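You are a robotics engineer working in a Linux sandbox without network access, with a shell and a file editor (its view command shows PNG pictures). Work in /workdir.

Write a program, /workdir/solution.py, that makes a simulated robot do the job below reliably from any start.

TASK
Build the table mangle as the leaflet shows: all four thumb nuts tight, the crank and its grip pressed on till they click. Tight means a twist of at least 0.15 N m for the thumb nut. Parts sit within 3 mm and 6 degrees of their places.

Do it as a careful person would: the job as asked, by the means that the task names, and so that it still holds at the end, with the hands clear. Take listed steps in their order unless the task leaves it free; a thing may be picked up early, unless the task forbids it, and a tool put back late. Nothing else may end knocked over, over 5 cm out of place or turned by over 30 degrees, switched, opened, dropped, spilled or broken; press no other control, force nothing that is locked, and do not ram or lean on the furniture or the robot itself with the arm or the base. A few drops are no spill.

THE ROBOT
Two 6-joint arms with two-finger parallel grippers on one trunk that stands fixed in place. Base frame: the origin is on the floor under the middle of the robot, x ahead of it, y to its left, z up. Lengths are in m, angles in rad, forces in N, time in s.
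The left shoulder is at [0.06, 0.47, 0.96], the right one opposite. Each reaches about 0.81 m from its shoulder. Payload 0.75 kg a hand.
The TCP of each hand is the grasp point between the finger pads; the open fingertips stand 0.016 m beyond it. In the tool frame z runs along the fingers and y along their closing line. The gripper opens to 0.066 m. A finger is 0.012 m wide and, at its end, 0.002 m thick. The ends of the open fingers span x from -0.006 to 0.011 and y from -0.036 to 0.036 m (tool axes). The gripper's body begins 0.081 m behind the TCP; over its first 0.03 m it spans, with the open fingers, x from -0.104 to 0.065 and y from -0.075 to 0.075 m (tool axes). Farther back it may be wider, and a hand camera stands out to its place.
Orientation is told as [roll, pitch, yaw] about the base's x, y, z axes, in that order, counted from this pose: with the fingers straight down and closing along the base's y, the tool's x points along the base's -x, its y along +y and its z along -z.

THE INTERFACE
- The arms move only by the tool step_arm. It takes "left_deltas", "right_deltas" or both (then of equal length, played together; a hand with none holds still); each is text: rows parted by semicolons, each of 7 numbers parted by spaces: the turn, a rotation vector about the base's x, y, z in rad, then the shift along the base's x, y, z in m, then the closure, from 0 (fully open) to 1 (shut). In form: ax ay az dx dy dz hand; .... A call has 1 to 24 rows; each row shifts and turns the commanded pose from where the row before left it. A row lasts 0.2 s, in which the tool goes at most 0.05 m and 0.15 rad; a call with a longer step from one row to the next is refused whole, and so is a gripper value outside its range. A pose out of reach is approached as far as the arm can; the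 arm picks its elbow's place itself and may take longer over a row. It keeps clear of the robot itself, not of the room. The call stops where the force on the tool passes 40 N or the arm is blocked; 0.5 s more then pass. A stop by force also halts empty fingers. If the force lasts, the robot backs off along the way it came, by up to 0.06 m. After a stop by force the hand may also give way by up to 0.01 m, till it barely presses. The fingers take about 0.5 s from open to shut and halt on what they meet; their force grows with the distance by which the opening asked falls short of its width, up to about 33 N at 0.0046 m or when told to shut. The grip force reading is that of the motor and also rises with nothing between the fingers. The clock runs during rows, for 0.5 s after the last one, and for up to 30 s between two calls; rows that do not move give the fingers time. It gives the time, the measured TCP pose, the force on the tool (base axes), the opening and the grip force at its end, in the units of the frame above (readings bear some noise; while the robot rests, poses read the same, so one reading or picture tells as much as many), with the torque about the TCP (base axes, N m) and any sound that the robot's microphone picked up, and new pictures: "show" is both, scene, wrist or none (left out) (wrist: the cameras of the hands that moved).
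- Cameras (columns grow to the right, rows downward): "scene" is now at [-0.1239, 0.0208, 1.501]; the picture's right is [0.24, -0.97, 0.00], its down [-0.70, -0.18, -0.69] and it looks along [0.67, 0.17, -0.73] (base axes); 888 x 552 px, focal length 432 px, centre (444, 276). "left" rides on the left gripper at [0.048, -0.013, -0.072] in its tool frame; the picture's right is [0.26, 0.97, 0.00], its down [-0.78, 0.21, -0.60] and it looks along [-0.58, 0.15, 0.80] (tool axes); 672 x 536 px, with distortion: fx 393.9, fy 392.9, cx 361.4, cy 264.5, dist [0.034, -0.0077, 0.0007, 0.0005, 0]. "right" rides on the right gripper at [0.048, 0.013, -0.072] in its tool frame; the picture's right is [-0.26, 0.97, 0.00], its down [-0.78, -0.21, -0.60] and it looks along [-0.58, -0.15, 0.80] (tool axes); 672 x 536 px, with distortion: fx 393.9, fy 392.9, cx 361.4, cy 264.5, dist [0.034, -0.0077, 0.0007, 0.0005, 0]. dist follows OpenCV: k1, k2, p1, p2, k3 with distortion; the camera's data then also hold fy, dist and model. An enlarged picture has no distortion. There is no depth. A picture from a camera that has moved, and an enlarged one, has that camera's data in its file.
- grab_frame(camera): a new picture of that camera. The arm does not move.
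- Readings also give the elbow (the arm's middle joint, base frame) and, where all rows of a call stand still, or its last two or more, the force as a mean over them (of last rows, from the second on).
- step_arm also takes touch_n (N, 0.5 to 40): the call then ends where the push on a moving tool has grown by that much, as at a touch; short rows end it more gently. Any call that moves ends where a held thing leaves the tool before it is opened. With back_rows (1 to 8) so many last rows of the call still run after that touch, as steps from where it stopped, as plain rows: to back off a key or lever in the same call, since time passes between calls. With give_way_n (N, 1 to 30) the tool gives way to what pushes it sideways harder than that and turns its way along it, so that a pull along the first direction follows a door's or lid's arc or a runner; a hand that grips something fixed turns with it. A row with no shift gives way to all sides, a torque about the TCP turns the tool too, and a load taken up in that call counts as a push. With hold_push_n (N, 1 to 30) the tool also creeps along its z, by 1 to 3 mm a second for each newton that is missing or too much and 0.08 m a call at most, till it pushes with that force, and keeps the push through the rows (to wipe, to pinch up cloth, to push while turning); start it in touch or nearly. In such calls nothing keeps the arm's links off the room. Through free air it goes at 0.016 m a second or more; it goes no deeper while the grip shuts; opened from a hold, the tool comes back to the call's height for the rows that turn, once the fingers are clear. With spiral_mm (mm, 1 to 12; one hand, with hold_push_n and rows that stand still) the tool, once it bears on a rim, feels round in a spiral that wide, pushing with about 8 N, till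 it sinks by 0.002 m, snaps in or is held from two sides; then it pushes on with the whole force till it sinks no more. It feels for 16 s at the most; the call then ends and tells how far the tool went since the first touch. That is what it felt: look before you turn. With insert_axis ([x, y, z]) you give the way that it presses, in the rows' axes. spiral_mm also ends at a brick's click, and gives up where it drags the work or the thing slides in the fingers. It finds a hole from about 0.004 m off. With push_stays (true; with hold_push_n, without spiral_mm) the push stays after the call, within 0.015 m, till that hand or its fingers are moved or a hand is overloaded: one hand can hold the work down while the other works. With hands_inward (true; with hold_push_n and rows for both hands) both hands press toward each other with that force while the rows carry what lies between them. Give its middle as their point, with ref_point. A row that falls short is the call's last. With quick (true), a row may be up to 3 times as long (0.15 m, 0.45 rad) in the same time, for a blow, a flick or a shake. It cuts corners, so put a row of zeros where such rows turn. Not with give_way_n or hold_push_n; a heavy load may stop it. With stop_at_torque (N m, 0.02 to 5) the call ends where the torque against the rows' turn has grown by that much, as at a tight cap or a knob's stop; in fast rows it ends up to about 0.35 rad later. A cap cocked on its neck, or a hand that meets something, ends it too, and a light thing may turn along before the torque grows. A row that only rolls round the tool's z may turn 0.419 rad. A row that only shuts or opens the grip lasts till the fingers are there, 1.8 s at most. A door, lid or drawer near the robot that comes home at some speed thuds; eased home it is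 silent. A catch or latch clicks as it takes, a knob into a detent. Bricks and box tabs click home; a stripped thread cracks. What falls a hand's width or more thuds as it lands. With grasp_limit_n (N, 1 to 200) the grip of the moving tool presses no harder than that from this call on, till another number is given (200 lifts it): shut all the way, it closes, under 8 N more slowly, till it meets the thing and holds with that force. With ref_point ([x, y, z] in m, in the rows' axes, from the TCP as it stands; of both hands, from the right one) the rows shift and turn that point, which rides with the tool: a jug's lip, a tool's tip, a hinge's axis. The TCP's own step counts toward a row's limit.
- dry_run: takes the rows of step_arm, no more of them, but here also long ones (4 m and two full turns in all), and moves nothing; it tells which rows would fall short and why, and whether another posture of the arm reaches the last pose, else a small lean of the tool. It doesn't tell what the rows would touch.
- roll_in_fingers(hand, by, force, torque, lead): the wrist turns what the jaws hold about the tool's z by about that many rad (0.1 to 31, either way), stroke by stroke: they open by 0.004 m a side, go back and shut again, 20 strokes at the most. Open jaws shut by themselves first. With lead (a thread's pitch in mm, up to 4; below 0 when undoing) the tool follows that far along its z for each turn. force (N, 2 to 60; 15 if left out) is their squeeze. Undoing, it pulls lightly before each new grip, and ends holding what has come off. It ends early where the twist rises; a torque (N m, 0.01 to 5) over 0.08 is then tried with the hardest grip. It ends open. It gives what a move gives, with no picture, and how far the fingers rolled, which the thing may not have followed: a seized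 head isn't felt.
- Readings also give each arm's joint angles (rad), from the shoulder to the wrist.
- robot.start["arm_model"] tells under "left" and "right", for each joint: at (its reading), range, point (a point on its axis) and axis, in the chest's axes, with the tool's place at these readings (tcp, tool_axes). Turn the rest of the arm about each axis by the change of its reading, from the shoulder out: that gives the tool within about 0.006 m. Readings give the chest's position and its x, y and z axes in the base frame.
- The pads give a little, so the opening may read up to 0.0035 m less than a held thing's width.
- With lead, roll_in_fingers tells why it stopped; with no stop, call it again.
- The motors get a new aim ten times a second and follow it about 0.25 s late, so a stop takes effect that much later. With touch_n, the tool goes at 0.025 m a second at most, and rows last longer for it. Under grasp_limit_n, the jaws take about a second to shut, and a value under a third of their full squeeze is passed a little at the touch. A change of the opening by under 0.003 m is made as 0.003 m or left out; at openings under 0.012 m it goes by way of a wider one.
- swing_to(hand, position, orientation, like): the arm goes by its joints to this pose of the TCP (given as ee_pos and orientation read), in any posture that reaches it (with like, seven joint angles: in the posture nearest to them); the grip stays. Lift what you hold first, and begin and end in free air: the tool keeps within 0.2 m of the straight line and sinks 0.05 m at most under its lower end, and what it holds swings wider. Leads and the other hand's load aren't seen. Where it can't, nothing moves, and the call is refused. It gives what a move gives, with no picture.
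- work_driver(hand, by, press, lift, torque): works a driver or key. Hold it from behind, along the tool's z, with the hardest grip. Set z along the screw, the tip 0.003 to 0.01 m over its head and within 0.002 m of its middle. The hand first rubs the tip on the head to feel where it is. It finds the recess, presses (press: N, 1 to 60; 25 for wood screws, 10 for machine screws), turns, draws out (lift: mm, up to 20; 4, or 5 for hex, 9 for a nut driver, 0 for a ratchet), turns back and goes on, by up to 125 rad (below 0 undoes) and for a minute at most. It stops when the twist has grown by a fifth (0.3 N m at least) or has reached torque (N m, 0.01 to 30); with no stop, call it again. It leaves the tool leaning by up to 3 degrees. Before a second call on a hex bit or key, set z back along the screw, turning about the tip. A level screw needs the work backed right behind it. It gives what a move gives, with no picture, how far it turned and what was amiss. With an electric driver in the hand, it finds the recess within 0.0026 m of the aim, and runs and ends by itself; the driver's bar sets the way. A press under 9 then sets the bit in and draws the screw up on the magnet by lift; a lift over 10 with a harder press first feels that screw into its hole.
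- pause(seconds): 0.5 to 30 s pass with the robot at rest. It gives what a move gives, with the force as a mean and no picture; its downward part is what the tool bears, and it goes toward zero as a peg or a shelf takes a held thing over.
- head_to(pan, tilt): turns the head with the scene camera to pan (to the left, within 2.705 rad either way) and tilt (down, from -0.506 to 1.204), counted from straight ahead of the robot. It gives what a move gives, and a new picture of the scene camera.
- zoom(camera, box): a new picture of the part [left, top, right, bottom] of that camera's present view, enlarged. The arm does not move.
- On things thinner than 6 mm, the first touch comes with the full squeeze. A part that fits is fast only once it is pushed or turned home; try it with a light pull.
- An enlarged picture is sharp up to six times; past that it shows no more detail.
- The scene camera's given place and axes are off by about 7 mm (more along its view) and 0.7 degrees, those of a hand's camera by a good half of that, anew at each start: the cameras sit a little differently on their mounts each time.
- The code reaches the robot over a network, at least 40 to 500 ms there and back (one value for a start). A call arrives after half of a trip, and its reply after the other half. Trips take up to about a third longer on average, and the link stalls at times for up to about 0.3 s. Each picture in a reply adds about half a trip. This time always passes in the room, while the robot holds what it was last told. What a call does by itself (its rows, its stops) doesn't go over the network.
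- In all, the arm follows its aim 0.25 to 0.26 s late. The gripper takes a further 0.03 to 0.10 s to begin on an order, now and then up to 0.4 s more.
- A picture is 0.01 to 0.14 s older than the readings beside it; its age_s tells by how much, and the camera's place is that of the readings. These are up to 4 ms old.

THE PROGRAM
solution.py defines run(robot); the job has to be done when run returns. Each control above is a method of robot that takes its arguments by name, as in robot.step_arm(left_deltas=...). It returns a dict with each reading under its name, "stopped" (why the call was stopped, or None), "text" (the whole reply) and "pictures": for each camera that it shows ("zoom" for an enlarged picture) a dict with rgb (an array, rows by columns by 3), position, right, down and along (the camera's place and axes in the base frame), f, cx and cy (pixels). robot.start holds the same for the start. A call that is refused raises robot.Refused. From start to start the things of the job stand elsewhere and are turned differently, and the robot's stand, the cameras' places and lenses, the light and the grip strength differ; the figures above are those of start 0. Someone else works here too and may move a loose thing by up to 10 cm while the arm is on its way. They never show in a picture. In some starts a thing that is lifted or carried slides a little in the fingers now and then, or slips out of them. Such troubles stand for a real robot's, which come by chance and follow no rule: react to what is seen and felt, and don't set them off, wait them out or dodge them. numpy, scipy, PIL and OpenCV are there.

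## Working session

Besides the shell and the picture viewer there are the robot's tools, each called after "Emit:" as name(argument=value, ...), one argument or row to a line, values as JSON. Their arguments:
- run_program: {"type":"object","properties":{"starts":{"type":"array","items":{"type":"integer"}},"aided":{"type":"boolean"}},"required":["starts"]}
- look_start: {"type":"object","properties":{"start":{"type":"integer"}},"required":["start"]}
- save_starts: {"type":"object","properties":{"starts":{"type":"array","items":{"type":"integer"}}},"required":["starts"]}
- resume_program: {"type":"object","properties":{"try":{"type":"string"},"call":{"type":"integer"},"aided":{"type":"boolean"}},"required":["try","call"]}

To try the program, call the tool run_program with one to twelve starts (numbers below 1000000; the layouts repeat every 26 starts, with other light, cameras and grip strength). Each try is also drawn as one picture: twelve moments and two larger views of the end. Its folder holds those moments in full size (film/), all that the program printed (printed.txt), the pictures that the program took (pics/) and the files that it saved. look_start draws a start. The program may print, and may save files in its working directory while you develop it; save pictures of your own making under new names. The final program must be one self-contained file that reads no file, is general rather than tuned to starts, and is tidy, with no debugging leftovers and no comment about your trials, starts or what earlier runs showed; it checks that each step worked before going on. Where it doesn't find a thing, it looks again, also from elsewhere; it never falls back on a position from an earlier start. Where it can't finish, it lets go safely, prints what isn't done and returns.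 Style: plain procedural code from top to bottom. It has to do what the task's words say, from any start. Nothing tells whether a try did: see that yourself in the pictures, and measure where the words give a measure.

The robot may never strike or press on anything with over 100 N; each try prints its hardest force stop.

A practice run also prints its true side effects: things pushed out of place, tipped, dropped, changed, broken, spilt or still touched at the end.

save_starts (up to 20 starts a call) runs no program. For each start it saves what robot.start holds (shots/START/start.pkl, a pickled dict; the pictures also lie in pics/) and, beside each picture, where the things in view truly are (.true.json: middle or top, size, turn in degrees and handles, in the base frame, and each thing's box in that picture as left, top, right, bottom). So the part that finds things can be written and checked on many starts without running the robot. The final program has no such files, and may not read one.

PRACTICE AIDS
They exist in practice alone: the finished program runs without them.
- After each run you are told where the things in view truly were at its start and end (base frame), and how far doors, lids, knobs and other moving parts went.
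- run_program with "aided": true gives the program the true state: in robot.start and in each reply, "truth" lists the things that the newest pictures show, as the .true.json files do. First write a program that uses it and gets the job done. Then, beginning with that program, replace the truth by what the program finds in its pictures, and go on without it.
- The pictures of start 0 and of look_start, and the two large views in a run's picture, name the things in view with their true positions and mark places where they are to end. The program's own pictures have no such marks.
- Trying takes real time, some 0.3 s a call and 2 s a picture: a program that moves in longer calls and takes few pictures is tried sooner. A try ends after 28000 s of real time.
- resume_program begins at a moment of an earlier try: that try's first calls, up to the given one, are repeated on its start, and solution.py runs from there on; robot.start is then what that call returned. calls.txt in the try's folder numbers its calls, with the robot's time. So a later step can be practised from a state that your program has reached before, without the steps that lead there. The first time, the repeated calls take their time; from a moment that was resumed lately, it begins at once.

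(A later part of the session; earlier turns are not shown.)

```bash
cd /workdir && wc -l src/*.py && cat src/10_math.py src/20_models.py src/25_parts.py
```

```text
   205 src/10_math.py
    88 src/20_models.py
    78 src/25_parts.py
   271 src/30_vision.py
   190 src/40_find.py
   257 src/50_arm.py
   119 src/55_look.py
   213 src/60_plan.py
   123 src/70_survey.py
   140 src/80_handle.py
   168 src/85_mount.py
    13 src/99_run.py
    96 src/devtail.py
    93 src/exp.py
    35 src/explib.py
    33 src/kin0.py
  2122 total
"""Builds the table mangle from the parts on the bench.

Every part has a solid model. Pictures are matched against the models' edges, which tells where
the parts lie, where the hands truly are and how a part sits in the fingers.
"""
import os

os.environ.setdefault("OPENBLAS_NUM_THREADS", "1")

import cv2
import numpy as np
from scipy.linalg import block_diag
from scipy.sparse import csr_matrix
from scipy.spatial import ConvexHull, cKDTree

cv2.setNumThreads(1)
MM = 0.001
DEG = np.pi / 180
X, Y, Z = np.eye(3)
EDGE_KEYS = ("points", "along", "n1", "n2", "sharp", "length", "rank")


# ---------------------------------------------------------------- poses (4 x 4 matrices)

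def unit(v):
    v = np.asarray(v, float)
    return v / np.maximum(np.linalg.norm(v, axis=-1, keepdims=True), 1e-12)


def norm(v):
    return float(np.linalg.norm(v))


def turn(vector):
    """The rotation matrix of a rotation vector."""
    return cv2.Rodrigues(np.asarray(vector, float))[0]


def turn_vector(R):
    axis = np.array([R[2, 1] - R[1, 2], R[0, 2] - R[2, 0], R[1, 0] - R[0, 1]]) / 2
    sine, cosine = norm(axis), (np.trace(R) - 1) / 2
    if sine < 1e-4 and cosine < 0:
        return cv2.Rodrigues(np.ascontiguousarray(R))[0].ravel()
    return axis * (np.arctan2(sine, cosine) / sine if sine > 1e-9 else 1.0)


def turn_between(a, b):
    """The shortest rotation that takes direction a to direction b."""
    axis = np.cross(a, b)
    if norm(axis) < 1e-9:
        axis = np.cross(a, X if abs(a[0]) < 0.9 else Y)
    return turn(unit(axis) * angle_between(a, b))


def angle_between(a, b):
    return float(np.arccos(np.clip(unit(a) @ unit(b), -1, 1)))


def pose(at=(0, 0, 0), R=None):
    T = np.eye(4)
    T[:3, 3] = at
    if R is not None:
        T[:3, :3] = R
    return T


def spot(x, y, z, R=None):
    """A pose given in millimetres."""
    return pose(np.array([x, y, z]) * MM, R)


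def inverse(T):
    return pose(-T[:3, :3].T @ T[:3, 3], T[:3, :3].T)


def carry(T, points):
    return np.asarray(points) @ T[:3, :3].T + T[:3, 3]


def nudge(step, pivot):
    """The motion that turns by step[3:] about the pivot and shifts it by step[:3]."""
    R = turn(step[3:])
    return pose(pivot + step[:3] - R @ pivot, R)


def step_of(motion, pivot):
    return np.r_[carry(motion, pivot) - pivot, turn_vector(motion[:3, :3])]


def spread(shift, angle):
    """The covariance of a step, from its deviations in mm and degrees (one or three of each)."""
    return np.diag(np.r_[np.ones(3) * shift * MM, np.ones(3) * angle * DEG] ** 2)


# ---------------------------------------------------------------- solid models

def solid(corners):
    """The convex hull of corners (mm): its planes, and its edges with their two face normals."""
    corners = np.unique(np.round(np.asarray(corners, float), 6), axis=0) * MM
    hull = ConvexHull(corners)
    edges = []
    for face, (triangle, neighbours) in enumerate(zip(hull.simplices, hull.neighbors)):
        for k, other in enumerate(neighbours):
            n1, n2 = hull.equations[face, :3], hull.equations[other, :3]
            if other > face and n1 @ n2 < 0.9999:
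                edges.append([corners[triangle[k - 1]], corners[triangle[k - 2]], n1, n2])
    distinct = np.unique(np.round(hull.equations, 4) + 0.0, axis=0, return_index=True)[1]
    return {"planes": hull.equations[distinct], "corners": corners[hull.vertices], "edges": np.array(edges)}


def block(x, y, z, top=0.0, foot=0.0, corner=0.0):
    """A box between the given bounds, its top, foot and upright corners bevelled."""
    def outline(inset, height):
        (x0, x1), (y0, y1) = sorted(x), sorted(y)
        arc = np.linspace(0, np.pi / 2, 5)
        radius = max(corner - inset, 0.0)
        keep = inset + radius
        return [(cx + sx * radius * np.cos(a), cy + sy * radius * np.sin(a), height) for a in arc
                for cx, sx in ((x0 + keep, -1), (x1 - keep, 1)) for cy, sy in ((y0 + keep, -1), (y1 - keep, 1))]
    return solid(outline(foot, z[0]) + outline(0, z[0] + foot) + outline(0, z[1] - top) + outline(top, z[1]))


def circle(radius, centre, axis):
    count = 48 if radius > 12 else 32 if radius > 5 else 20
    a = np.arange(count)[:, None] * 2 * np.pi / count
    u = unit(np.cross(axis, X if abs(axis[0]) < 0.9 else Y))
    return np.asarray(centre) + radius * 1.003 * (np.cos(a) * u + np.sin(a) * np.cross(axis, u))


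def rod(radius, ends, axis=Z, at=(0, 0, 0), bevels=(0, 0)):
    """A cylinder along an axis through a point, its two ends bevelled."""
    (a, b), (p, q) = ends, bevels
    profile = [(radius - p, a), (radius, a + p), (radius, b - q), (radius - q, b)]
    return solid(np.vstack([circle(r, np.asarray(at) + h * axis, axis) for r, h in profile]))


def mark(outline, normal):
    """The edges of a closed outline (mm) on a face, such as the rim of a hole."""
    outline = np.asarray(outline, float) * MM
    return np.array([[a, b, normal, normal] for a, b in zip(outline, np.roll(outline, 1, 0))])


def hole(radius, centre, normal):
    return mark(circle(radius, centre, normal), normal)


def square(x, y, z):
    return mark([(x[0], y[0], z), (x[1], y[0], z), (x[1], y[1], z), (x[0], y[1], z)], Z)


def depth_in(body, points):
    """How deep points lie in a solid (below zero: outside)."""
    return -(points @ body["planes"][:, :3].T + body["planes"][:, 3]).max(axis=1)


def wire(solids, spacing):
    """Points along all edges of the solids, for finding collisions."""
    points = np.vstack([np.linspace(a, b, int(norm(b - a) / (spacing * MM)) + 2) for body in solids for a, b in body["edges"][:, :2]])
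    return points[np.unique(np.round(points / (spacing * MM)), axis=0, return_index=True)[1]]


def shape(solids, marks=(), spacing=1.0):
    """A model: solids, and points along those of their edges that no other solid covers."""
    rows = []
    for index, edges in enumerate([body["edges"] for body in solids] + list(marks)):
        lengths = np.linalg.norm(edges[:, 1] - edges[:, 0], axis=1)
        counts = np.maximum(1, np.round(lengths / (spacing * MM))).astype(int)
        share = np.concatenate([(np.arange(n) + 0.5) / n for n in counts])[:, None]
        a, b, n1, n2 = np.repeat(edges, counts, axis=0).transpose(1, 0, 2)
        points, free = a + share * (b - a), np.ones(len(a), bool)
        for other in solids[:index] + solids[index + 1:] if index < len(solids) else []:
            for out, back in ((n1, n2), (n2, n1)):
                free &= depth_in(other, points + 0.1 * MM * (out - 0.5 * unit(back - out * (out * back).sum(1)[:, None]))) < 0
        sharp = ((n1 * n2).sum(1) < 0.9) | (index >= len(solids))
        rows.append(np.c_[points, unit(b - a), n1, n2, sharp, np.repeat(lengths / counts, counts)][free])
    rows = np.vstack(rows)
    corners = np.vstack([body["corners"] for body in solids])
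    low, high = corners.min(0), corners.max(0)
    return {"solids": solids, "points": rows[:, :3], "along": rows[:, 3:6], "n1": rows[:, 6:9], "n2": rows[:, 9:12],
            "sharp": rows[:, 12] > 0, "length": rows[:, 13], "rank": np.arange(len(rows)) * 0.6180339887 % 1,
            "corners": corners, "wire": wire(solids, 2 * spacing), "low": low, "high": high, "middle": (low + high) / 2, "radius": norm(high - low) / 2}


def middle_of(thing):
    return carry(thing["pose"], thing["shape"]["middle"])


def gap_between(a, b, limit):
    """About how far two things are apart (below zero: how deep they overlap), limit at the most."""
    for p, q in ((a, b), (b, a)):
        middle = carry(inverse(q["pose"]), middle_of(p))
        if norm(middle - np.clip(middle, q["shape"]["low"], q["shape"]["high"])) > p["shape"]["radius"] + limit:
            return limit
    for p, q in ((a, b), (b, a)):
        points = carry(inverse(q["pose"]) @ p["pose"], p["shape"]["wire"])
        points = points[np.all((points > q["shape"]["low"] - limit) & (points < q["shape"]["high"] + limit), axis=1)]
        for body in q["shape"]["solids"] if len(points) else ():
            limit = min(limit, -depth_in(body, points).max())
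    return limit


def gap_to(thing, others, limit):
    for other in others:
        limit = gap_between(thing, other, max(limit, 0.0)) if limit > 0 else limit
    return limit


# ---------------------------------------------------------------- the bench, the parts and the hands (mm)
# Parts are drawn as they stand in the finished mangle: x to the back, y to the left, z up.

BOTH = (-1, 1)


def span(half, middle=0.0):
    return middle - half, middle + half


def frame_leg(side):
    return solid([(side * x, s * y, z) for s in BOTH for x, y, z in (
        (8.6, 8, 36), (36, 8, 36), (8.6, 8, 141.2), (36, 8, 141.2), (9.8, 6.8, 143), (34.8, 6.8, 143))])


def roller(stub):
    return shape([rod(20, span(80), Y, bevels=(2, 2)), rod(8, (80, 113), Y), rod(8, (-113, -80), Y)]
                 + [rod(4, (-133, -113), Y, bevels=(0.5, 0))] * stub, spacing=1.5)


def pan():
    """The pan: four walls, a floor, and the edges of its rounded outline."""
    walls = [block(span(0.7, s * 48.3), span(77), (0, 19.6)) for s in BOTH] + [block(span(48), span(0.7, s * 77.3), (0, 19.6)) for s in BOTH]
    hull = shape([block(span(49), span(78), (0, 19.6), foot=1.3, corner=5)], spacing=1.5)
    return dict(shape(walls + [block(span(48), span(77), (0, 1.5))], spacing=2), **{key: hull[key] for key in EDGE_KEYS})


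def finger(side):
    """A finger, its pad in the plane y = 0. Only the outline near its tip is matched in pictures."""
    wedge = solid([(x, side * y, 16) for x in (-1.55, 8.35) for y in (0.14, 1.86)]
                  + [(x, side * y, -36) for x in (-19.8, 18.75) for y in (5.1, 24.7)])
    root = solid([(x, side * y, z) for z, xs, ys in ((-36, (-20, 20), (5, 26)), (-42, (-27, 27), (5, 31)), (-52, (-28, 28), (5, 33)),
                                                     (-70, (-24, 24), (5, 33))) for x in xs for y in ys])
    model = shape([wedge, root], spacing=0.8)
    keep = model["points"][:, 2] > -22 * MM
    return dict(model, **{key: model[key][keep] for key in EDGE_KEYS if key != "sharp"}, sharp=np.zeros(keep.sum(), bool))


SHAPES = {
    "board": shape([block((-230.4, 69.8), span(369.8), (-10, 0))], spacing=3),
    "holders": shape(
        [block(span(43, 5.2), span(15, y), (0, 14.1)) for y in (255, 330)]
        + [block(span(3.3, x + s * 12.4), span(4.9, y), (0, 26.3), top=0.6) for x in (-121.2, -191.2) for y in (-100, 100) for s in BOTH]
        + [block(span(9.1, x), span(4.9, y), (0, 16)) for x in (-121.2, -191.2) for y in (-100, 100)]
        + [rod(4.6, (0, 9.4), at=(35.3, -347, 0)), block((-18.4, -8.8), span(7.8, -347), (0, 13.5))],
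        [square(span(37, 5.2), span(9, y), 14.11) for y in (255, 330)], spacing=1.5),
    "base": shape(
        [block(span(59.8), span(112.3), (3.5, 16.2), top=1.5, corner=1.6)]
        + [block(span(41.6), span(13.5, s * 95), (16.2, 36), top=1.3) for s in BOTH]
        + [block(span(2, s * 53.3), span(49.7), (16.2, 21.2), top=1) for s in BOTH],
        [square(span(37.6), span(9.5, s * 95), 36.01) for s in BOTH], spacing=1.5),
    "drip pan": pan(),
    "frame": shape([block(span(36), span(8), (0, 36))] + [frame_leg(s) for s in BOTH]
                   + [rod(3, (143, 158), at=(s * 24, 0, 0), bevels=(0, 0.9)) for s in BOTH], spacing=1.0),
    "lower bearing": shape(
        [block(span(8.05), span(13.6), (0, 15.9))]
        + [block((s * 8.05, s * 16), (t * 8.6, t * 13.6), (0, 15.9)) for s in BOTH for t in BOTH]
        + [block((s * 8.6, s * 16), (t * 8.6, t * 13.6), (15.9, 22.7), top=1.2) for s in BOTH for t in BOTH], spacing=0.7),
    "upper bearing": shape(
        [block(span(8.05), span(13.6), (6.8, 22.8)), rod(3, (22.8, 31.8), bevels=(0, 0.9))]
        + [block((s * 8.05, s * 16), (t * 8.6, t * 13.6), (6.8, 22.8)) for s in BOTH for t in BOTH]
        + [block((s * 8.6, s * 16), (t * 8.6, t * 13.6), (0, 6.8), foot=1.2) for s in BOTH for t in BOTH], spacing=0.7),
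    "drive roller": roller(1),
    "top roller": roller(0),
    "buffer": shape([block(span(7.9), span(13.9), (0, 17.6))], [hole(3.85, (0, 0, 17.6), Z), hole(3.85, (0, 0, 0), -Z)], spacing=0.7),
    "top bar": shape(
        [block(span(35.9), (s * 83.1, s * 106.9), (0, 7.8)) for s in BOTH]
        + [block(span(14.7), span(83.1), (0, 7.7)), block(span(6), span(59.9), (7.7, 26))],
        [hole(3.95, (s * 24, t * 95, 7.8), Z) for s in BOTH for t in BOTH], spacing=1.2),
    "thumb nut": shape([rod(8.05, (0, 3.8)), rod(10.8, (3.8, 14.9))], [hole(3.95, (0, 0, 14.9), Z), hole(3.95, (0, 0, 0), -Z)], spacing=0.7),
    "crank": shape([rod(11, (-22, 0), Y), block(span(6.6), (-21.7, -14.4), (-58, -6), foot=0.7, corner=0.7),
                    rod(3.9, (-46, -21.7), Y, (0, 0, -51.7), (0.6, 0))],
                   [hole(5.3, (0, 0, 0), Y), hole(5.3, (0, -22, 0), -Y)], spacing=0.7),
    "grip": shape([solid(np.vstack([circle(r, y * Y, Y) for r, y in ((11, 0), (11, -37), (8, -40))]))], [hole(5.1, (0, 0, 0), Y)], spacing=0.7),
    "table": shape([block((-236, 330), span(388), (-40, -10))], spacing=8),
    "leaflet": shape([solid([(x + back, y, z) for x, z in ((84, -10), (176, 288)) for y in (-232, 204) for back in (0, 40)])], spacing=8),
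    "palm": shape([block((-36, 40), span(76), (-94, -66)), block((42, 66), span(12), (-91, -68)), block((-28, 28), span(28), (-140, -94)),
                   solid([(x, y, z) for y in span(29) for x, z in ((-28, -108), (-28, -125), (-66, -128), (-106, -107), (-93, -83), (-55, -100))])],
                  spacing=4),
    "wrist": shape([block(span(38), span(36), (-222, -135))], spacing=6),
    "forearm": shape([block(span(30), span(38), (-110, 15)), block(span(27), span(30), (-300, -110))], spacing=8),
    "upper arm": shape([block((-65, 35), span(45), (0, 340))], spacing=12),
    "platform": shape([block((-300, 183), span(700), (-170, -124))] + [rod(72, (-124, 25), at=(60, s * 470, 0)) for s in BOTH], spacing=8),
    "left finger": finger(1),
    "right finger": finger(-1),
}


# ---------------------------------------------------------------- what is known of each kind of part

def spins(axis, count):
    return [turn(axis * 2 * np.pi * k / count) for k in range(count)]


def around(axis, centres, width, depth, cost=0.0):
    """Pinches across a cylinder, from all sides."""
    return [(centre, R @ X, width, depth, cost) for centre in centres for R in spins(axis, 24)[:12]]


# count; colour; the turns that leave it looking the same; the directions that point down when it
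# lies stably; where its holder keeps it; and its pinches: middle (mm), closing line, width (mm), how
# far the fingertips pass that middle (mm), cost.
KINDS = {
    "drip pan": dict(
        count=1, colour="steel", same=spins(Z, 2), downs=[-Z], homes=[],
        pinches=[((s * 48.3, y, 10), X, 1.4, 2, abs(y) / 60) for s in BOTH for y in (-55, -28, 0, 28, 55)]
        + [((x, s * 77.3, 10), Y, 1.4, 2, 0.7 + abs(x) / 60) for s in BOTH for x in (-25, 0, 25)]),
    "frame": dict(
        count=2, colour="green", same=spins(Z, 2), downs=[-Z, Y], homes=[spot(5.2, y, 0) for y in (255, 330)],
        pinches=[((s * 21, 0, z), Y, 16, 2, cost) for s in BOTH for z, cost in ((110, 0), (95, 0.2))]),
    "lower bearing": dict(
        count=2, colour="brass", same=spins(Z, 2), downs=[-Z, Z, Y, X], homes=[],
        pinches=[((0, 0, 8.5), Y, 27.2, 1, 0), ((0, 0, 9.5), X, 16.1, 1, 1), ((0, 0, 5), Y, 27.2, 1, 0.5)]),
    "upper bearing": dict(
        count=2, colour="cream", same=spins(Z, 2), downs=[-Z, Y, X], homes=[],
        pinches=[((0, 0, 14), Y, 27.2, 1, 0), ((0, 0, 16), X, 16.1, 1, 1)]),
    "drive roller": dict(
        count=1, colour="blue", same=spins(Y, 24), axis=Y, downs=[-Z], homes=[spot(-191.2, 0, 24)],
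        pinches=[pinch for y in (-28, -14, 0, 14, 28) for pinch in around(Y, [(0, y, 0)], 40, 5, abs(y) / 25)]),
    "top roller": dict(
        count=1, colour="cream", same=spins(Y, 24), axis=Y, downs=[-Z], homes=[spot(-121.2, 0, 24)],
        pinches=[pinch for y in (-28, -14, 0, 14, 28) for pinch in around(Y, [(0, y, 0)], 40, 5, abs(y) / 25)]),
    "buffer": dict(
        count=2, colour="red", same=spins(Z, 2) + [turn(np.pi * X), turn(np.pi * Y)], downs=[-Z, X, Y], homes=[],
        pinches=[((0, 0, 8.8), Y, 27.8, 1, 0), ((0, 0, 8.8), X, 15.8, 1, 0.3), ((0, 0, 8.8), Z, 17.6, 1, 0.3)]),
    "top bar": dict(
        count=1, colour="green", same=spins(Z, 2), downs=[-Z], homes=[],
        pinches=[((0, y, 14), X, 12, 1, abs(y) / 25) for y in (-30, -15, 0, 15, 30)]),
    "thumb nut": dict(
        count=4, colour="black", same=spins(Z, 24), axis=Z, downs=[-Z, Z, X], homes=[],
        pinches=around(Z, [(0, 0, 9)], 21.6, 1.5)),
    "crank": dict(
        count=1, colour="steel", same=[np.eye(3)], downs=[unit([1, 0, -0.076]), unit([-1, 0, -0.076]), Y],
        homes=[spot(35.3, -347, 0, np.column_stack([-Y, -Z, X]))],
        pinches=around(Y, [(0, -11, 0)], 22, 2.5) + around(Y, [(0, -7, 0)], 22, 2.5, 0.4)
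        + [((0, -18, -22), X, 13.2, 1, 1.5), ((0, -18, -24), Y, 7.3, 2, 1.5), ((0, -11, 3), Y, 22, 2, 1.5)]),
    "grip": dict(
        count=1, colour="red", same=spins(Y, 24), axis=Y, downs=[-Z, Y], homes=[],
        pinches=around(Y, [(0, -22, 0)], 22, 2.5) + around(Y, [(0, -29, 0)], 22, 2.5, 0.4)),
}


def thing_at(name, T, **more):
    return dict(name=name, shape=SHAPES[name], pose=T, **more)


def centred(name, R, middle):
    """The pose of a part that is turned by R and has its middle at the given point."""
    return pose(middle - R @ SHAPES[name]["middle"], R)


def lying_turns(name, count):
    """The orientations in which a part lies stably, count to a full turn about the vertical."""
    kind = KINDS[name]
    return [yaw @ turn_between(down, -Z) for down in kind["downs"]
            for yaw in spins(Z, count)[:1 if abs(kind.get("axis", 0 * Z) @ down) > 0.9 else count]]


def turn_apart(name, A, B):
    """The angle between two orientations of a part, its symmetry aside."""
    kind = KINDS[name]
    if "axis" in kind:
        return angle_between(A @ kind["axis"], B @ kind["axis"])
    return min(norm(turn_vector(A.T @ B @ same)) for same in kind["same"])
```

```bash
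cd /workdir && cat src/50_arm.py src/55_look.py
```

```text
# ---------------------------------------------------------------- the arms
# All poses are in the bench's frame: the base frame, shifted to the middle of the mangle's base.

UPPER_ARM, ARM_BEND, FOREARM, HAND = 0.30585, 0.19595, 0.3, 0.2
JOINT_RANGE = np.array([[-3.0, 3.0], [-1.78, 1.2], [0.25, 3.05], [-2.9, 2.9], [0.12, 2.15], [-2.9, 2.9]])
JOINT_FRICTION = np.array([1.8, 21.5, 5.5, 2, 3.5, 2]) * 1e-3
JOINT_NOISE = np.array([1.0, 2.2, 2.2, 1.2, 1.5, 1.2]) * 1e-3
FINGERS_DOWN = np.diag([-1.0, 1.0, -1.0])
OPENING = 0.066
TIP = np.array([3.4, 0, 16]) * MM

# The readings are off by a part that is fixed in the bench's frame, a part that is fixed in the
# tool's frame, and a part that wanders as the arm moves. Pictures keep an estimate of all three.
WANDER = spread(3, 0.7)
FIRST_ERROR = block_diag(spread(11, 2), spread(2.5, 2.7), WANDER)


def new_hand(side, start):
    chest = np.array(start["chest position"])
    hand = {"side": side, "sign": -1 if side == "left" else 1, "shoulder": chest + start["arm_model"][side]["point"][1],
            "error": np.zeros(18), "cov": FIRST_ERROR.copy(), "friction": JOINT_FRICTION.copy(), "way": np.zeros(6),
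            "closure": 1 - min(start[side + "_grip_width"] / OPENING, 1), "held": None, "width": start[side + "_grip_width"]}
    hand["q"] = np.array(start[side + "_joint angles"])[[0, 1, 3, 4, 5, 6]]
    hand["aim"], hand["read"] = hand["q"].copy(), told_pose(start, side)
    hand["mount"] = inverse(hand["read"]) @ view_of(start["pictures"][side])["told"]
    return hand


def told_pose(reply, side):
    roll, pitch, yaw = reply[side + "_orientation"]
    return pose(reply[side + "_ee_pos"], turn(yaw * Z) @ turn(pitch * Y) @ turn(roll * X) @ FINGERS_DOWN)


def links(hand, q):
    """The poses of the upper arm, the forearm and the tool, and how each joint moves the tool."""
    s = hand["sign"]
    waist = turn(s * q[0] * Z)
    upper, bent = waist @ turn((q[1] + ARM_BEND) * Y), waist @ turn((q[1] + q[2]) * Y)
    elbow = hand["shoulder"] + upper[:, 2] * UPPER_ARM
    wrist, rolled = elbow + bent[:, 2] * FOREARM, bent @ turn(s * q[3] * Z)
    R = rolled @ turn(q[4] * Y) @ turn(s * q[5] * Z)
    tcp = wrist + R[:, 2] * HAND
    axes = np.array([s * Z, waist[:, 1], waist[:, 1], s * bent[:, 2], rolled[:, 1], s * R[:, 2]])
    levers = tcp - np.array([hand["shoulder"], hand["shoulder"], elbow, wrist, wrist, wrist])
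    return pose(hand["shoulder"], upper), pose(wrist, rolled), pose(tcp, R), np.vstack([np.cross(axes, levers).T, axes.T])


def truly(hand, read):
    """Where the tool truly is when it reads so."""
    fixed, own, wander = hand["error"].reshape(3, 6)
    R = read[:3, :3]
    return pose(read[:3, 3] + fixed[:3] + wander[:3] + R @ own[:3], turn(fixed[3:] + wander[3:]) @ R @ turn(own[3:]))


def tool(hand):
    return truly(hand, hand["read"])


def joints_for(hand, T):
    """The joint angles that truly put the tool at the poses T, and how much of the reach is left."""
    fixed, own, wander = hand["error"].reshape(3, 6)
    R = turn(-fixed[3:] - wander[3:]) @ T[..., :3, :3] @ turn(-own[3:])
    return joints_reading(hand, T[..., :3, 3] - fixed[:3] - wander[:3] - R @ own[:3], R)


def joints_reading(hand, point, R):
    """The joint angles at which the tool reads so, and how much of the reach is left."""
    wrist = point - HAND * R[..., 2] - hand["shoulder"]
    distance, heading = np.linalg.norm(wrist, axis=-1), np.arctan2(wrist[..., 1], wrist[..., 0])
    bend = np.arccos(np.clip((distance ** 2 - UPPER_ARM ** 2 - FOREARM ** 2) / (2 * UPPER_ARM * FOREARM), -1, 1))
    lean = np.arccos(wrist[..., 2] / distance) - np.arctan2(FOREARM * np.sin(bend), UPPER_ARM + FOREARM * np.cos(bend))
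    ch, sh, cp, sp = np.cos(heading), np.sin(heading), np.cos(lean + bend), np.sin(lean + bend)
    M = np.stack([np.stack(row, axis=-1) for row in ((cp * ch, cp * sh, -sp), (-sh, ch, 0 * ch), (sp * ch, sp * sh, cp))], axis=-2) @ R
    s = hand["sign"]
    q = np.stack([s * heading, lean - ARM_BEND, bend + ARM_BEND, s * np.arctan2(M[..., 1, 2], M[..., 0, 2]),
                  np.arccos(np.clip(M[..., 2, 2], -1, 1)), s * np.arctan2(M[..., 2, 1], -M[..., 2, 0])], axis=-1)
    return q, UPPER_ARM + FOREARM - distance


def reachable(hand, T):
    """The joint angles for one pose, or None."""
    q, left = joints_for(hand, T)
    return q if left > MM and np.all((q > JOINT_RANGE[:, 0]) & (q < JOINT_RANGE[:, 1])) else None


def error_map(hand):
    R = hand["read"][:3, :3]
    return np.hstack([np.eye(6), block_diag(R, R), np.eye(6)])


def rig_of(hand):
    return {"pivot": tool(hand)[:3, 3], "cov": error_map(hand) @ hand["cov"] @ error_map(hand).T}


def learn_error(hand, step, cov):
    """Takes in that a picture found the tool this step from where it was thought to be."""
    before, H = rig_of(hand)["cov"], error_map(hand)
    gain = hand["cov"] @ H.T @ np.linalg.inv(before)
    wanted = nudge(step, tool(hand)[:3, 3]) @ tool(hand)
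    for _ in range(2):
        hand["error"] += gain @ step_of(wanted @ inverse(tool(hand)), tool(hand)[:3, 3])
    hand["cov"] -= gain @ (before - cov) @ gain.T
    hand["cov"][12:, 12:] += spread(0.25, 0.08)
    carry_along(hand)


def carry_along(hand):
    thing = hand["held"]
    if thing:
        T = tool(hand) @ hand["grasp"]
        R = block_diag(*[T[:3, :3] @ thing["pose"][:3, :3].T] * 2)
        thing.update(pose=T, cov=R @ thing["cov"] @ R.T)


def take_readings(cell, reply):
    for side, hand in cell["hands"].items():
        if side + "_ee_pos" in reply:
            read = pose(-cell["origin"]) @ told_pose(reply, side)
            q = np.array(reply[side + "_joint angles"])[[0, 1, 3, 4, 5, 6]]
            finer = joints_reading(hand, read[:3, 3], read[:3, :3])[0]
            q = finer if np.abs(finer - q).max() < 0.012 else q
            kept = np.exp(-norm((q - hand["q"]) * [1, 1, 1, 0.5, 0.5, 0.3]) / 1.2)
            fade = np.r_[np.ones(12), np.full(6, kept)]
            hand["error"] *= fade
            hand["cov"] = hand["cov"] * np.outer(fade, fade)
            hand["cov"][12:, 12:] += (1 - kept ** 2) * WANDER
            hand.update(q=q, read=read, width=reply[side + "_grip_width"])
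            carry_along(hand)
    return reply


def bodies(hand, q=None, width=None, T=None):
    """The arm's parts as things, the fingers first."""
    q, width = hand["q"] if q is None else q, hand["width"] if width is None else width
    upper, forearm, read, _ = links(hand, q)
    T = truly(hand, read) if T is None else T
    fix = T @ inverse(read)
    return [thing_at("left finger", T @ pose(Y * width / 2), rides=True), thing_at("right finger", T @ pose(-Y * width / 2), rides=True),
            thing_at("palm", T, rides=True), thing_at("wrist", T, rides=True),
            thing_at("forearm", fix @ forearm, rides=True), thing_at("upper arm", upper)]


def commanded(hand, q):
    """The command that holds the arm in a posture: it lies above it by as much as the arm sags."""
    reach = norm((links(hand, q)[1][:3, 3] - hand["shoulder"])[:2])
    return links(hand, q - [0, 0.053 * reach, 0.005, 0, 0, 0])[2]


def send(cell, hand, aims, closures=None, **options):
    """Plays one row for each aim (joint angles), or several rows where the step is too long for one."""
    rows, last = [], hand["aim"]
    for aim, closure in zip(aims, closures or [hand["closure"]] * len(aims)):
        A, B = commanded(hand, last), commanded(hand, aim)
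        count = 1 + int(max(norm(B[:3, 3] - A[:3, 3]) / 0.042, np.abs(aim - last).sum() / 0.4, norm(turn_vector(B[:3, :3] @ A[:3, :3].T)) / 0.135))
        for k in range(1, count + 1):
            B = commanded(hand, last + (aim - last) * k / count)
            rows.append(" ".join("%.7f" % v for v in (*turn_vector(B[:3, :3] @ A[:3, :3].T), *(B[:3, 3] - A[:3, 3]), closure)))
            A = B
        last, hand["closure"] = aim, closure
    hand["aim"] = last.copy()
    return play(cell, hand, rows, **options)


def play(cell, hand, rows, **options):
    calls = -(-len(rows) // 24)
    for k in range(calls):
        part = rows[k * len(rows) // calls:(k + 1) * len(rows) // calls]
        reply = take_readings(cell, cell["robot"].step_arm(**{hand["side"] + "_deltas": "; ".join(part)}, **options))
        if reply["stopped"]:
            hand["aim"] = hand["q"].copy()
            break
    return reply


def friction_of(hand, q):
    """How far each joint trails its aim. The shoulder's friction grows with the load on it."""
    upper, forearm, _, _ = links(hand, q)
    load = 1.15 if hand["held"] and hand["held"]["shape"]["radius"] > 0.07 else 1.0
    return hand["friction"] * np.r_[1, load * (0.25 + 1.5 * norm((forearm - upper)[:2, 3])), 1, 1, 1, 1]


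def follow(cell, hand, path, contact=False, **options):
    """Takes the joints along a path, one row for each of its points, leading each by its friction."""
    start, aims, way = hand["q"], [], np.zeros(6)
    for before, q in zip([start] + list(path), path):
        way = np.where(np.abs(q - before) > 2e-5, np.sign(q - before), way)
        aims.append(q + way * friction_of(hand, q))
    reply = send(cell, hand, aims + [aims[-1]] * 2 + [path[-1]], **options)
    if not reply["stopped"] and not contact:
        short = (path[-1] - hand["q"]) * way
        stuck = (np.abs(hand["q"] - start) < 1e-3) & (short > 1e-3)
        if np.abs(path[-1] - start).max() < 0.25:
            reversed_ = way * hand["way"] < 0
            hand["friction"] = np.clip(hand["friction"] + 0.08 * reversed_ * np.clip(short, -0.012, 0.012), 0.6 * JOINT_FRICTION, 1.8 * JOINT_FRICTION)
        hand["aim"] = np.where(way != 0, hand["q"] - way * stuck * 0.15 * hand["friction"], hand["aim"])
        hand["way"] = np.where(way != 0, way, hand["way"])
    return reply


def relax(cell, hand):
    """Takes back what the aim lies beyond the tool."""
    return send(cell, hand, [hand["q"].copy()])


def glide(cell, hand, goal, pace=8 * MM, **options):
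    """Moves the tool along a straight line, as far as it reaches."""
    T, path = tool(hand), []
    step = step_of(goal @ inverse(T), T[:3, 3])
    count = 1 + int(max(norm(step[:3]), norm(step[3:]) * 0.1) / pace)
    offset = hand["q"] - joints_for(hand, T)[0]
    for k in range(1, count + 1):
        q = reachable(hand, nudge(step * k / count, T[:3, 3]) @ T)
        if q is None:
            break
        path.append(q + offset)
    return follow(cell, hand, path, **options) if path else None


def misfit(hand, goal, point, lever, loose):
    """The weights and the weighted step from the tool to a goal. Along loose a miss matters less."""
    T = tool(hand)
    arm = carry(T, point) - T[:3, 3]
    weights = block_diag(np.eye(3) - 0.7 * np.outer(loose, loose), np.diag(np.ones(3) * lever))
    weights[:3, 3:] = weights[:3, :3] @ np.cross(np.eye(3), arm).T
    return weights, weights @ step_of(goal @ inverse(T), T[:3, 3])


def correct(cell, hand, goal, point=TIP, lever=0.03, loose=Z):
    """One small move toward a goal, by just those joints whose moving gains more than it scatters."""
    weights, miss = misfit(hand, goal, point, lever, loose)
    J, best = weights @ links(hand, hand["q"])[3], (miss @ miss, None)
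    for chosen in range(1, 64):
        moving = np.array([chosen >> k & 1 for k in range(6)], bool)
        change = np.zeros(6)
        change[moving] = np.linalg.solve(J[:, moving].T @ J[:, moving] + 2e-4 * np.eye(moving.sum()), J[:, moving].T @ miss)
        cost = np.sum((miss - J @ change) ** 2) + np.sum((J * JOINT_NOISE)[:, moving] ** 2) * 0.6 + 2e-4 * change @ change
        if cost < best[0]:
            best = (cost, change)
    if best[1] is not None:
        hand["aim"] = np.where(best[1] != 0, hand["aim"], hand["q"])
        follow(cell, hand, [hand["q"] + best[1]])
    return best[1] is not None


def settle(cell, hand, goal, tolerance, point=TIP, lever=0.03, loose=Z):
    """Corrects till the readings put the tool within the tolerance of a goal."""
    for _ in range(5):
        if norm(misfit(hand, goal, point, lever, loose)[1]) < tolerance or not correct(cell, hand, goal, point, lever, loose):
            break
    return norm(misfit(hand, goal, point, lever, loose)[1])


def set_fingers(cell, hand, width, **options):
    hand["closure"] = float(np.clip(1 - width / OPENING, 0, 1))
    return play(cell, hand, ["0 0 0 0 0 0 %.4f" % hand["closure"]] * 2, **options)


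# ---------------------------------------------------------------- looking

# A hand's camera sees too little of these, so the head looks at them too.
LONG_PARTS = ("drip pan", "drive roller", "top roller", "top bar")


def screens_of(cell, but=None):
    """What can stand in the way of a camera or a hand, apart from the parts and their holders."""
    arms = [dict(body, rides=False) for hand in cell["hands"].values() if hand is not but for body in bodies(hand)]
    return [thing_at("table", np.eye(4)), thing_at("leaflet", np.eye(4)), thing_at("platform", pose(cell["chest"] - cell["origin"]))] + arms


def fixed(things):
    return [{key: value for key, value in thing.items() if key != "cov"} for thing in things]


def among(thing, things):
    return any(thing is other for other in things)


def without(things, *these):
    return [thing for thing in things if not among(thing, these)]


def widened(item, factor):
    return dict(item, cov=item["cov"] * factor ** 2)


def hand_view(cell, hand):
    reply = take_readings(cell, cell["robot"].grab_frame(camera=hand["side"]))
    return dict(view_of(reply["pictures"][hand["side"]]), pose=tool(hand) @ hand["mount"], rides=True)


def scene_view(cell, points, margin=12):
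    """An enlarged picture from the head of the space around the points."""
    pixels = project(cell["scene"], points)[0]
    middle, half = (pixels.max(0) + pixels.min(0)) / 2, (pixels.max(0) - pixels.min(0)) / 2 + margin
    size = np.array(cell["scene"]["size"])
    half = size * np.clip((half / size).max(), 1 / 12, 0.5)
    middle = np.clip(middle, half, size - half)
    reply = take_readings(cell, cell["robot"].zoom(camera="scene", box=[int(round(v)) for v in (*(middle - half), *(middle + half))]))
    view = view_of(reply["pictures"]["zoom"])
    return dict(view, pose=cell["scene"]["fix"] @ view["told"])


def calibrate_mount(cell, hand):
    """Finds from the fingers' outlines how the camera truly sits on the hand."""
    view = dict(hand_view(cell, hand), pose=hand["mount"])
    fingers = [dict(body, rides=False) for body in bodies(hand, T=np.eye(4))[:2]]
    fit = search(view, fingers, rig={"pivot": hand["mount"][:3, 3], "cov": spread(4.5, 0.4)}, count=6)
    if fit["score"] > 0.45:
        hand["mount"] = fit["views"][0]["pose"]
    return fit["score"] > 0.45


def slip_of(hand, shift, angle):
    """The covariance of the held part's step when it slides (mm) and pivots (degrees) between the pads."""
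    R = tool(hand)[:3, :3]
    lever = np.eye(6)
    lever[:3, 3:] = np.cross(np.eye(3), middle_of(hand["held"]) - carry(tool(hand), TIP)).T
    lever = lever @ block_diag(R, R)
    return lever @ spread(shift * np.array([1, 0.06, 1]), angle * np.array([0.15, 1, 0.15])) @ lever.T


def find_held(view, hand, others):
    """The fit of the held part, searched for more widely where it shows less well than it did."""
    part = hand["held"]
    fit, prior = search(view, [part], others), part
    if fit["score"] < max(0.5, part["best"] - 0.07):
        slipped = dict(part, cov=part["cov"] + slip_of(hand, 8, 8))
        wide = scatter([view], slipped, others)
        if wide["score"] > fit["score"] + 0.05:
            fit, prior = wide, slipped
    part["best"] = max(fit["score"], part["best"] - 0.02)
    return fit, prior


def look(cell, hand, focus=()):
    """Takes a picture and learns from it where the hand, what it holds and the things near it are.

    The things in focus are searched for one by one. Each thing's "score" and "count" then tell how
    well and how much of it the picture showed. Gives the view, or None if the bench wasn't recognised.
    """
    view, held, rig = hand_view(cell, hand), hand["held"], rig_of(hand)
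    screens = screens_of(cell, hand) + [dict(body, margin=0.6 * MM) for body in bodies(hand, T=tool(hand))[:2]]
    things = [thing for thing in cell["things"] if thing is held or among(thing, focus) or in_view(view, thing)]
    priors, steps, in_hand = list(things), np.zeros((len(things) + 1, 6)), []
    for k, thing in enumerate(things):
        if thing is held:
            fit, priors[k] = find_held(view, hand, screens + without(things, held))
            steps[k + 1], in_hand = fit["steps"][1], fixed(fit["things"])
    marks = fixed(without(things, held))
    fit = search(view, marks, screens + in_hand, rig)
    for factor in (2, 4):
        if fit["score"] < 0.36:
            wide = search(view, marks, screens + in_hand, widened(rig, factor), count=6)
            if wide["score"] > fit["score"] + 0.06:
                fit = wide
                hand["cov"] *= factor ** 2 / (rig_of(hand)["cov"][0, 0] / rig["cov"][0, 0])
    if fit["score"] < 0.2:
        return None
    steps[0], aligned = fit["steps"][0], dict(fit["views"][0], rides=False)
    for k, thing in enumerate(things):
        if among(thing, focus):
            others = [ridden(t, fit["lift"]) for t in screens + in_hand] + without(things, held, thing)
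            steps[k + 1] = search(aligned, [thing], others)["steps"][1]
    long_parts = [t for t in things if t["name"] in LONG_PARTS and (t is held or among(t, focus) and not t.get("mounted"))]
    views = [view] + [dict(scene_view(cell, carry(t["pose"], t["shape"]["corners"])), screens=bodies(hand, T=tool(hand))[2:]) for t in long_parts]
    fit = match(views, priors, screens, rig_of(hand), (12, 7, 4) if long_parts else (7, 4), steps)
    learn_error(hand, fit["steps"][0], fit["covs"][0])
    for k, thing in enumerate(things):
        thing.update(score=fit["scores"][k], count=fit["counts"][k])
        if "cov" in thing and thing["count"] >= 15 and thing["score"] > 0.28:
            thing.update(pose=fit["things"][k]["pose"], cov=fit["covs"][k + 1] + spread(0.15, 0.2 * min(1, 0.03 / thing["shape"]["radius"])))
            if thing is held:
                hand["grasp"] = inverse(tool(hand)) @ thing["pose"]
    return dict(fit["views"][0], rides=False)
```

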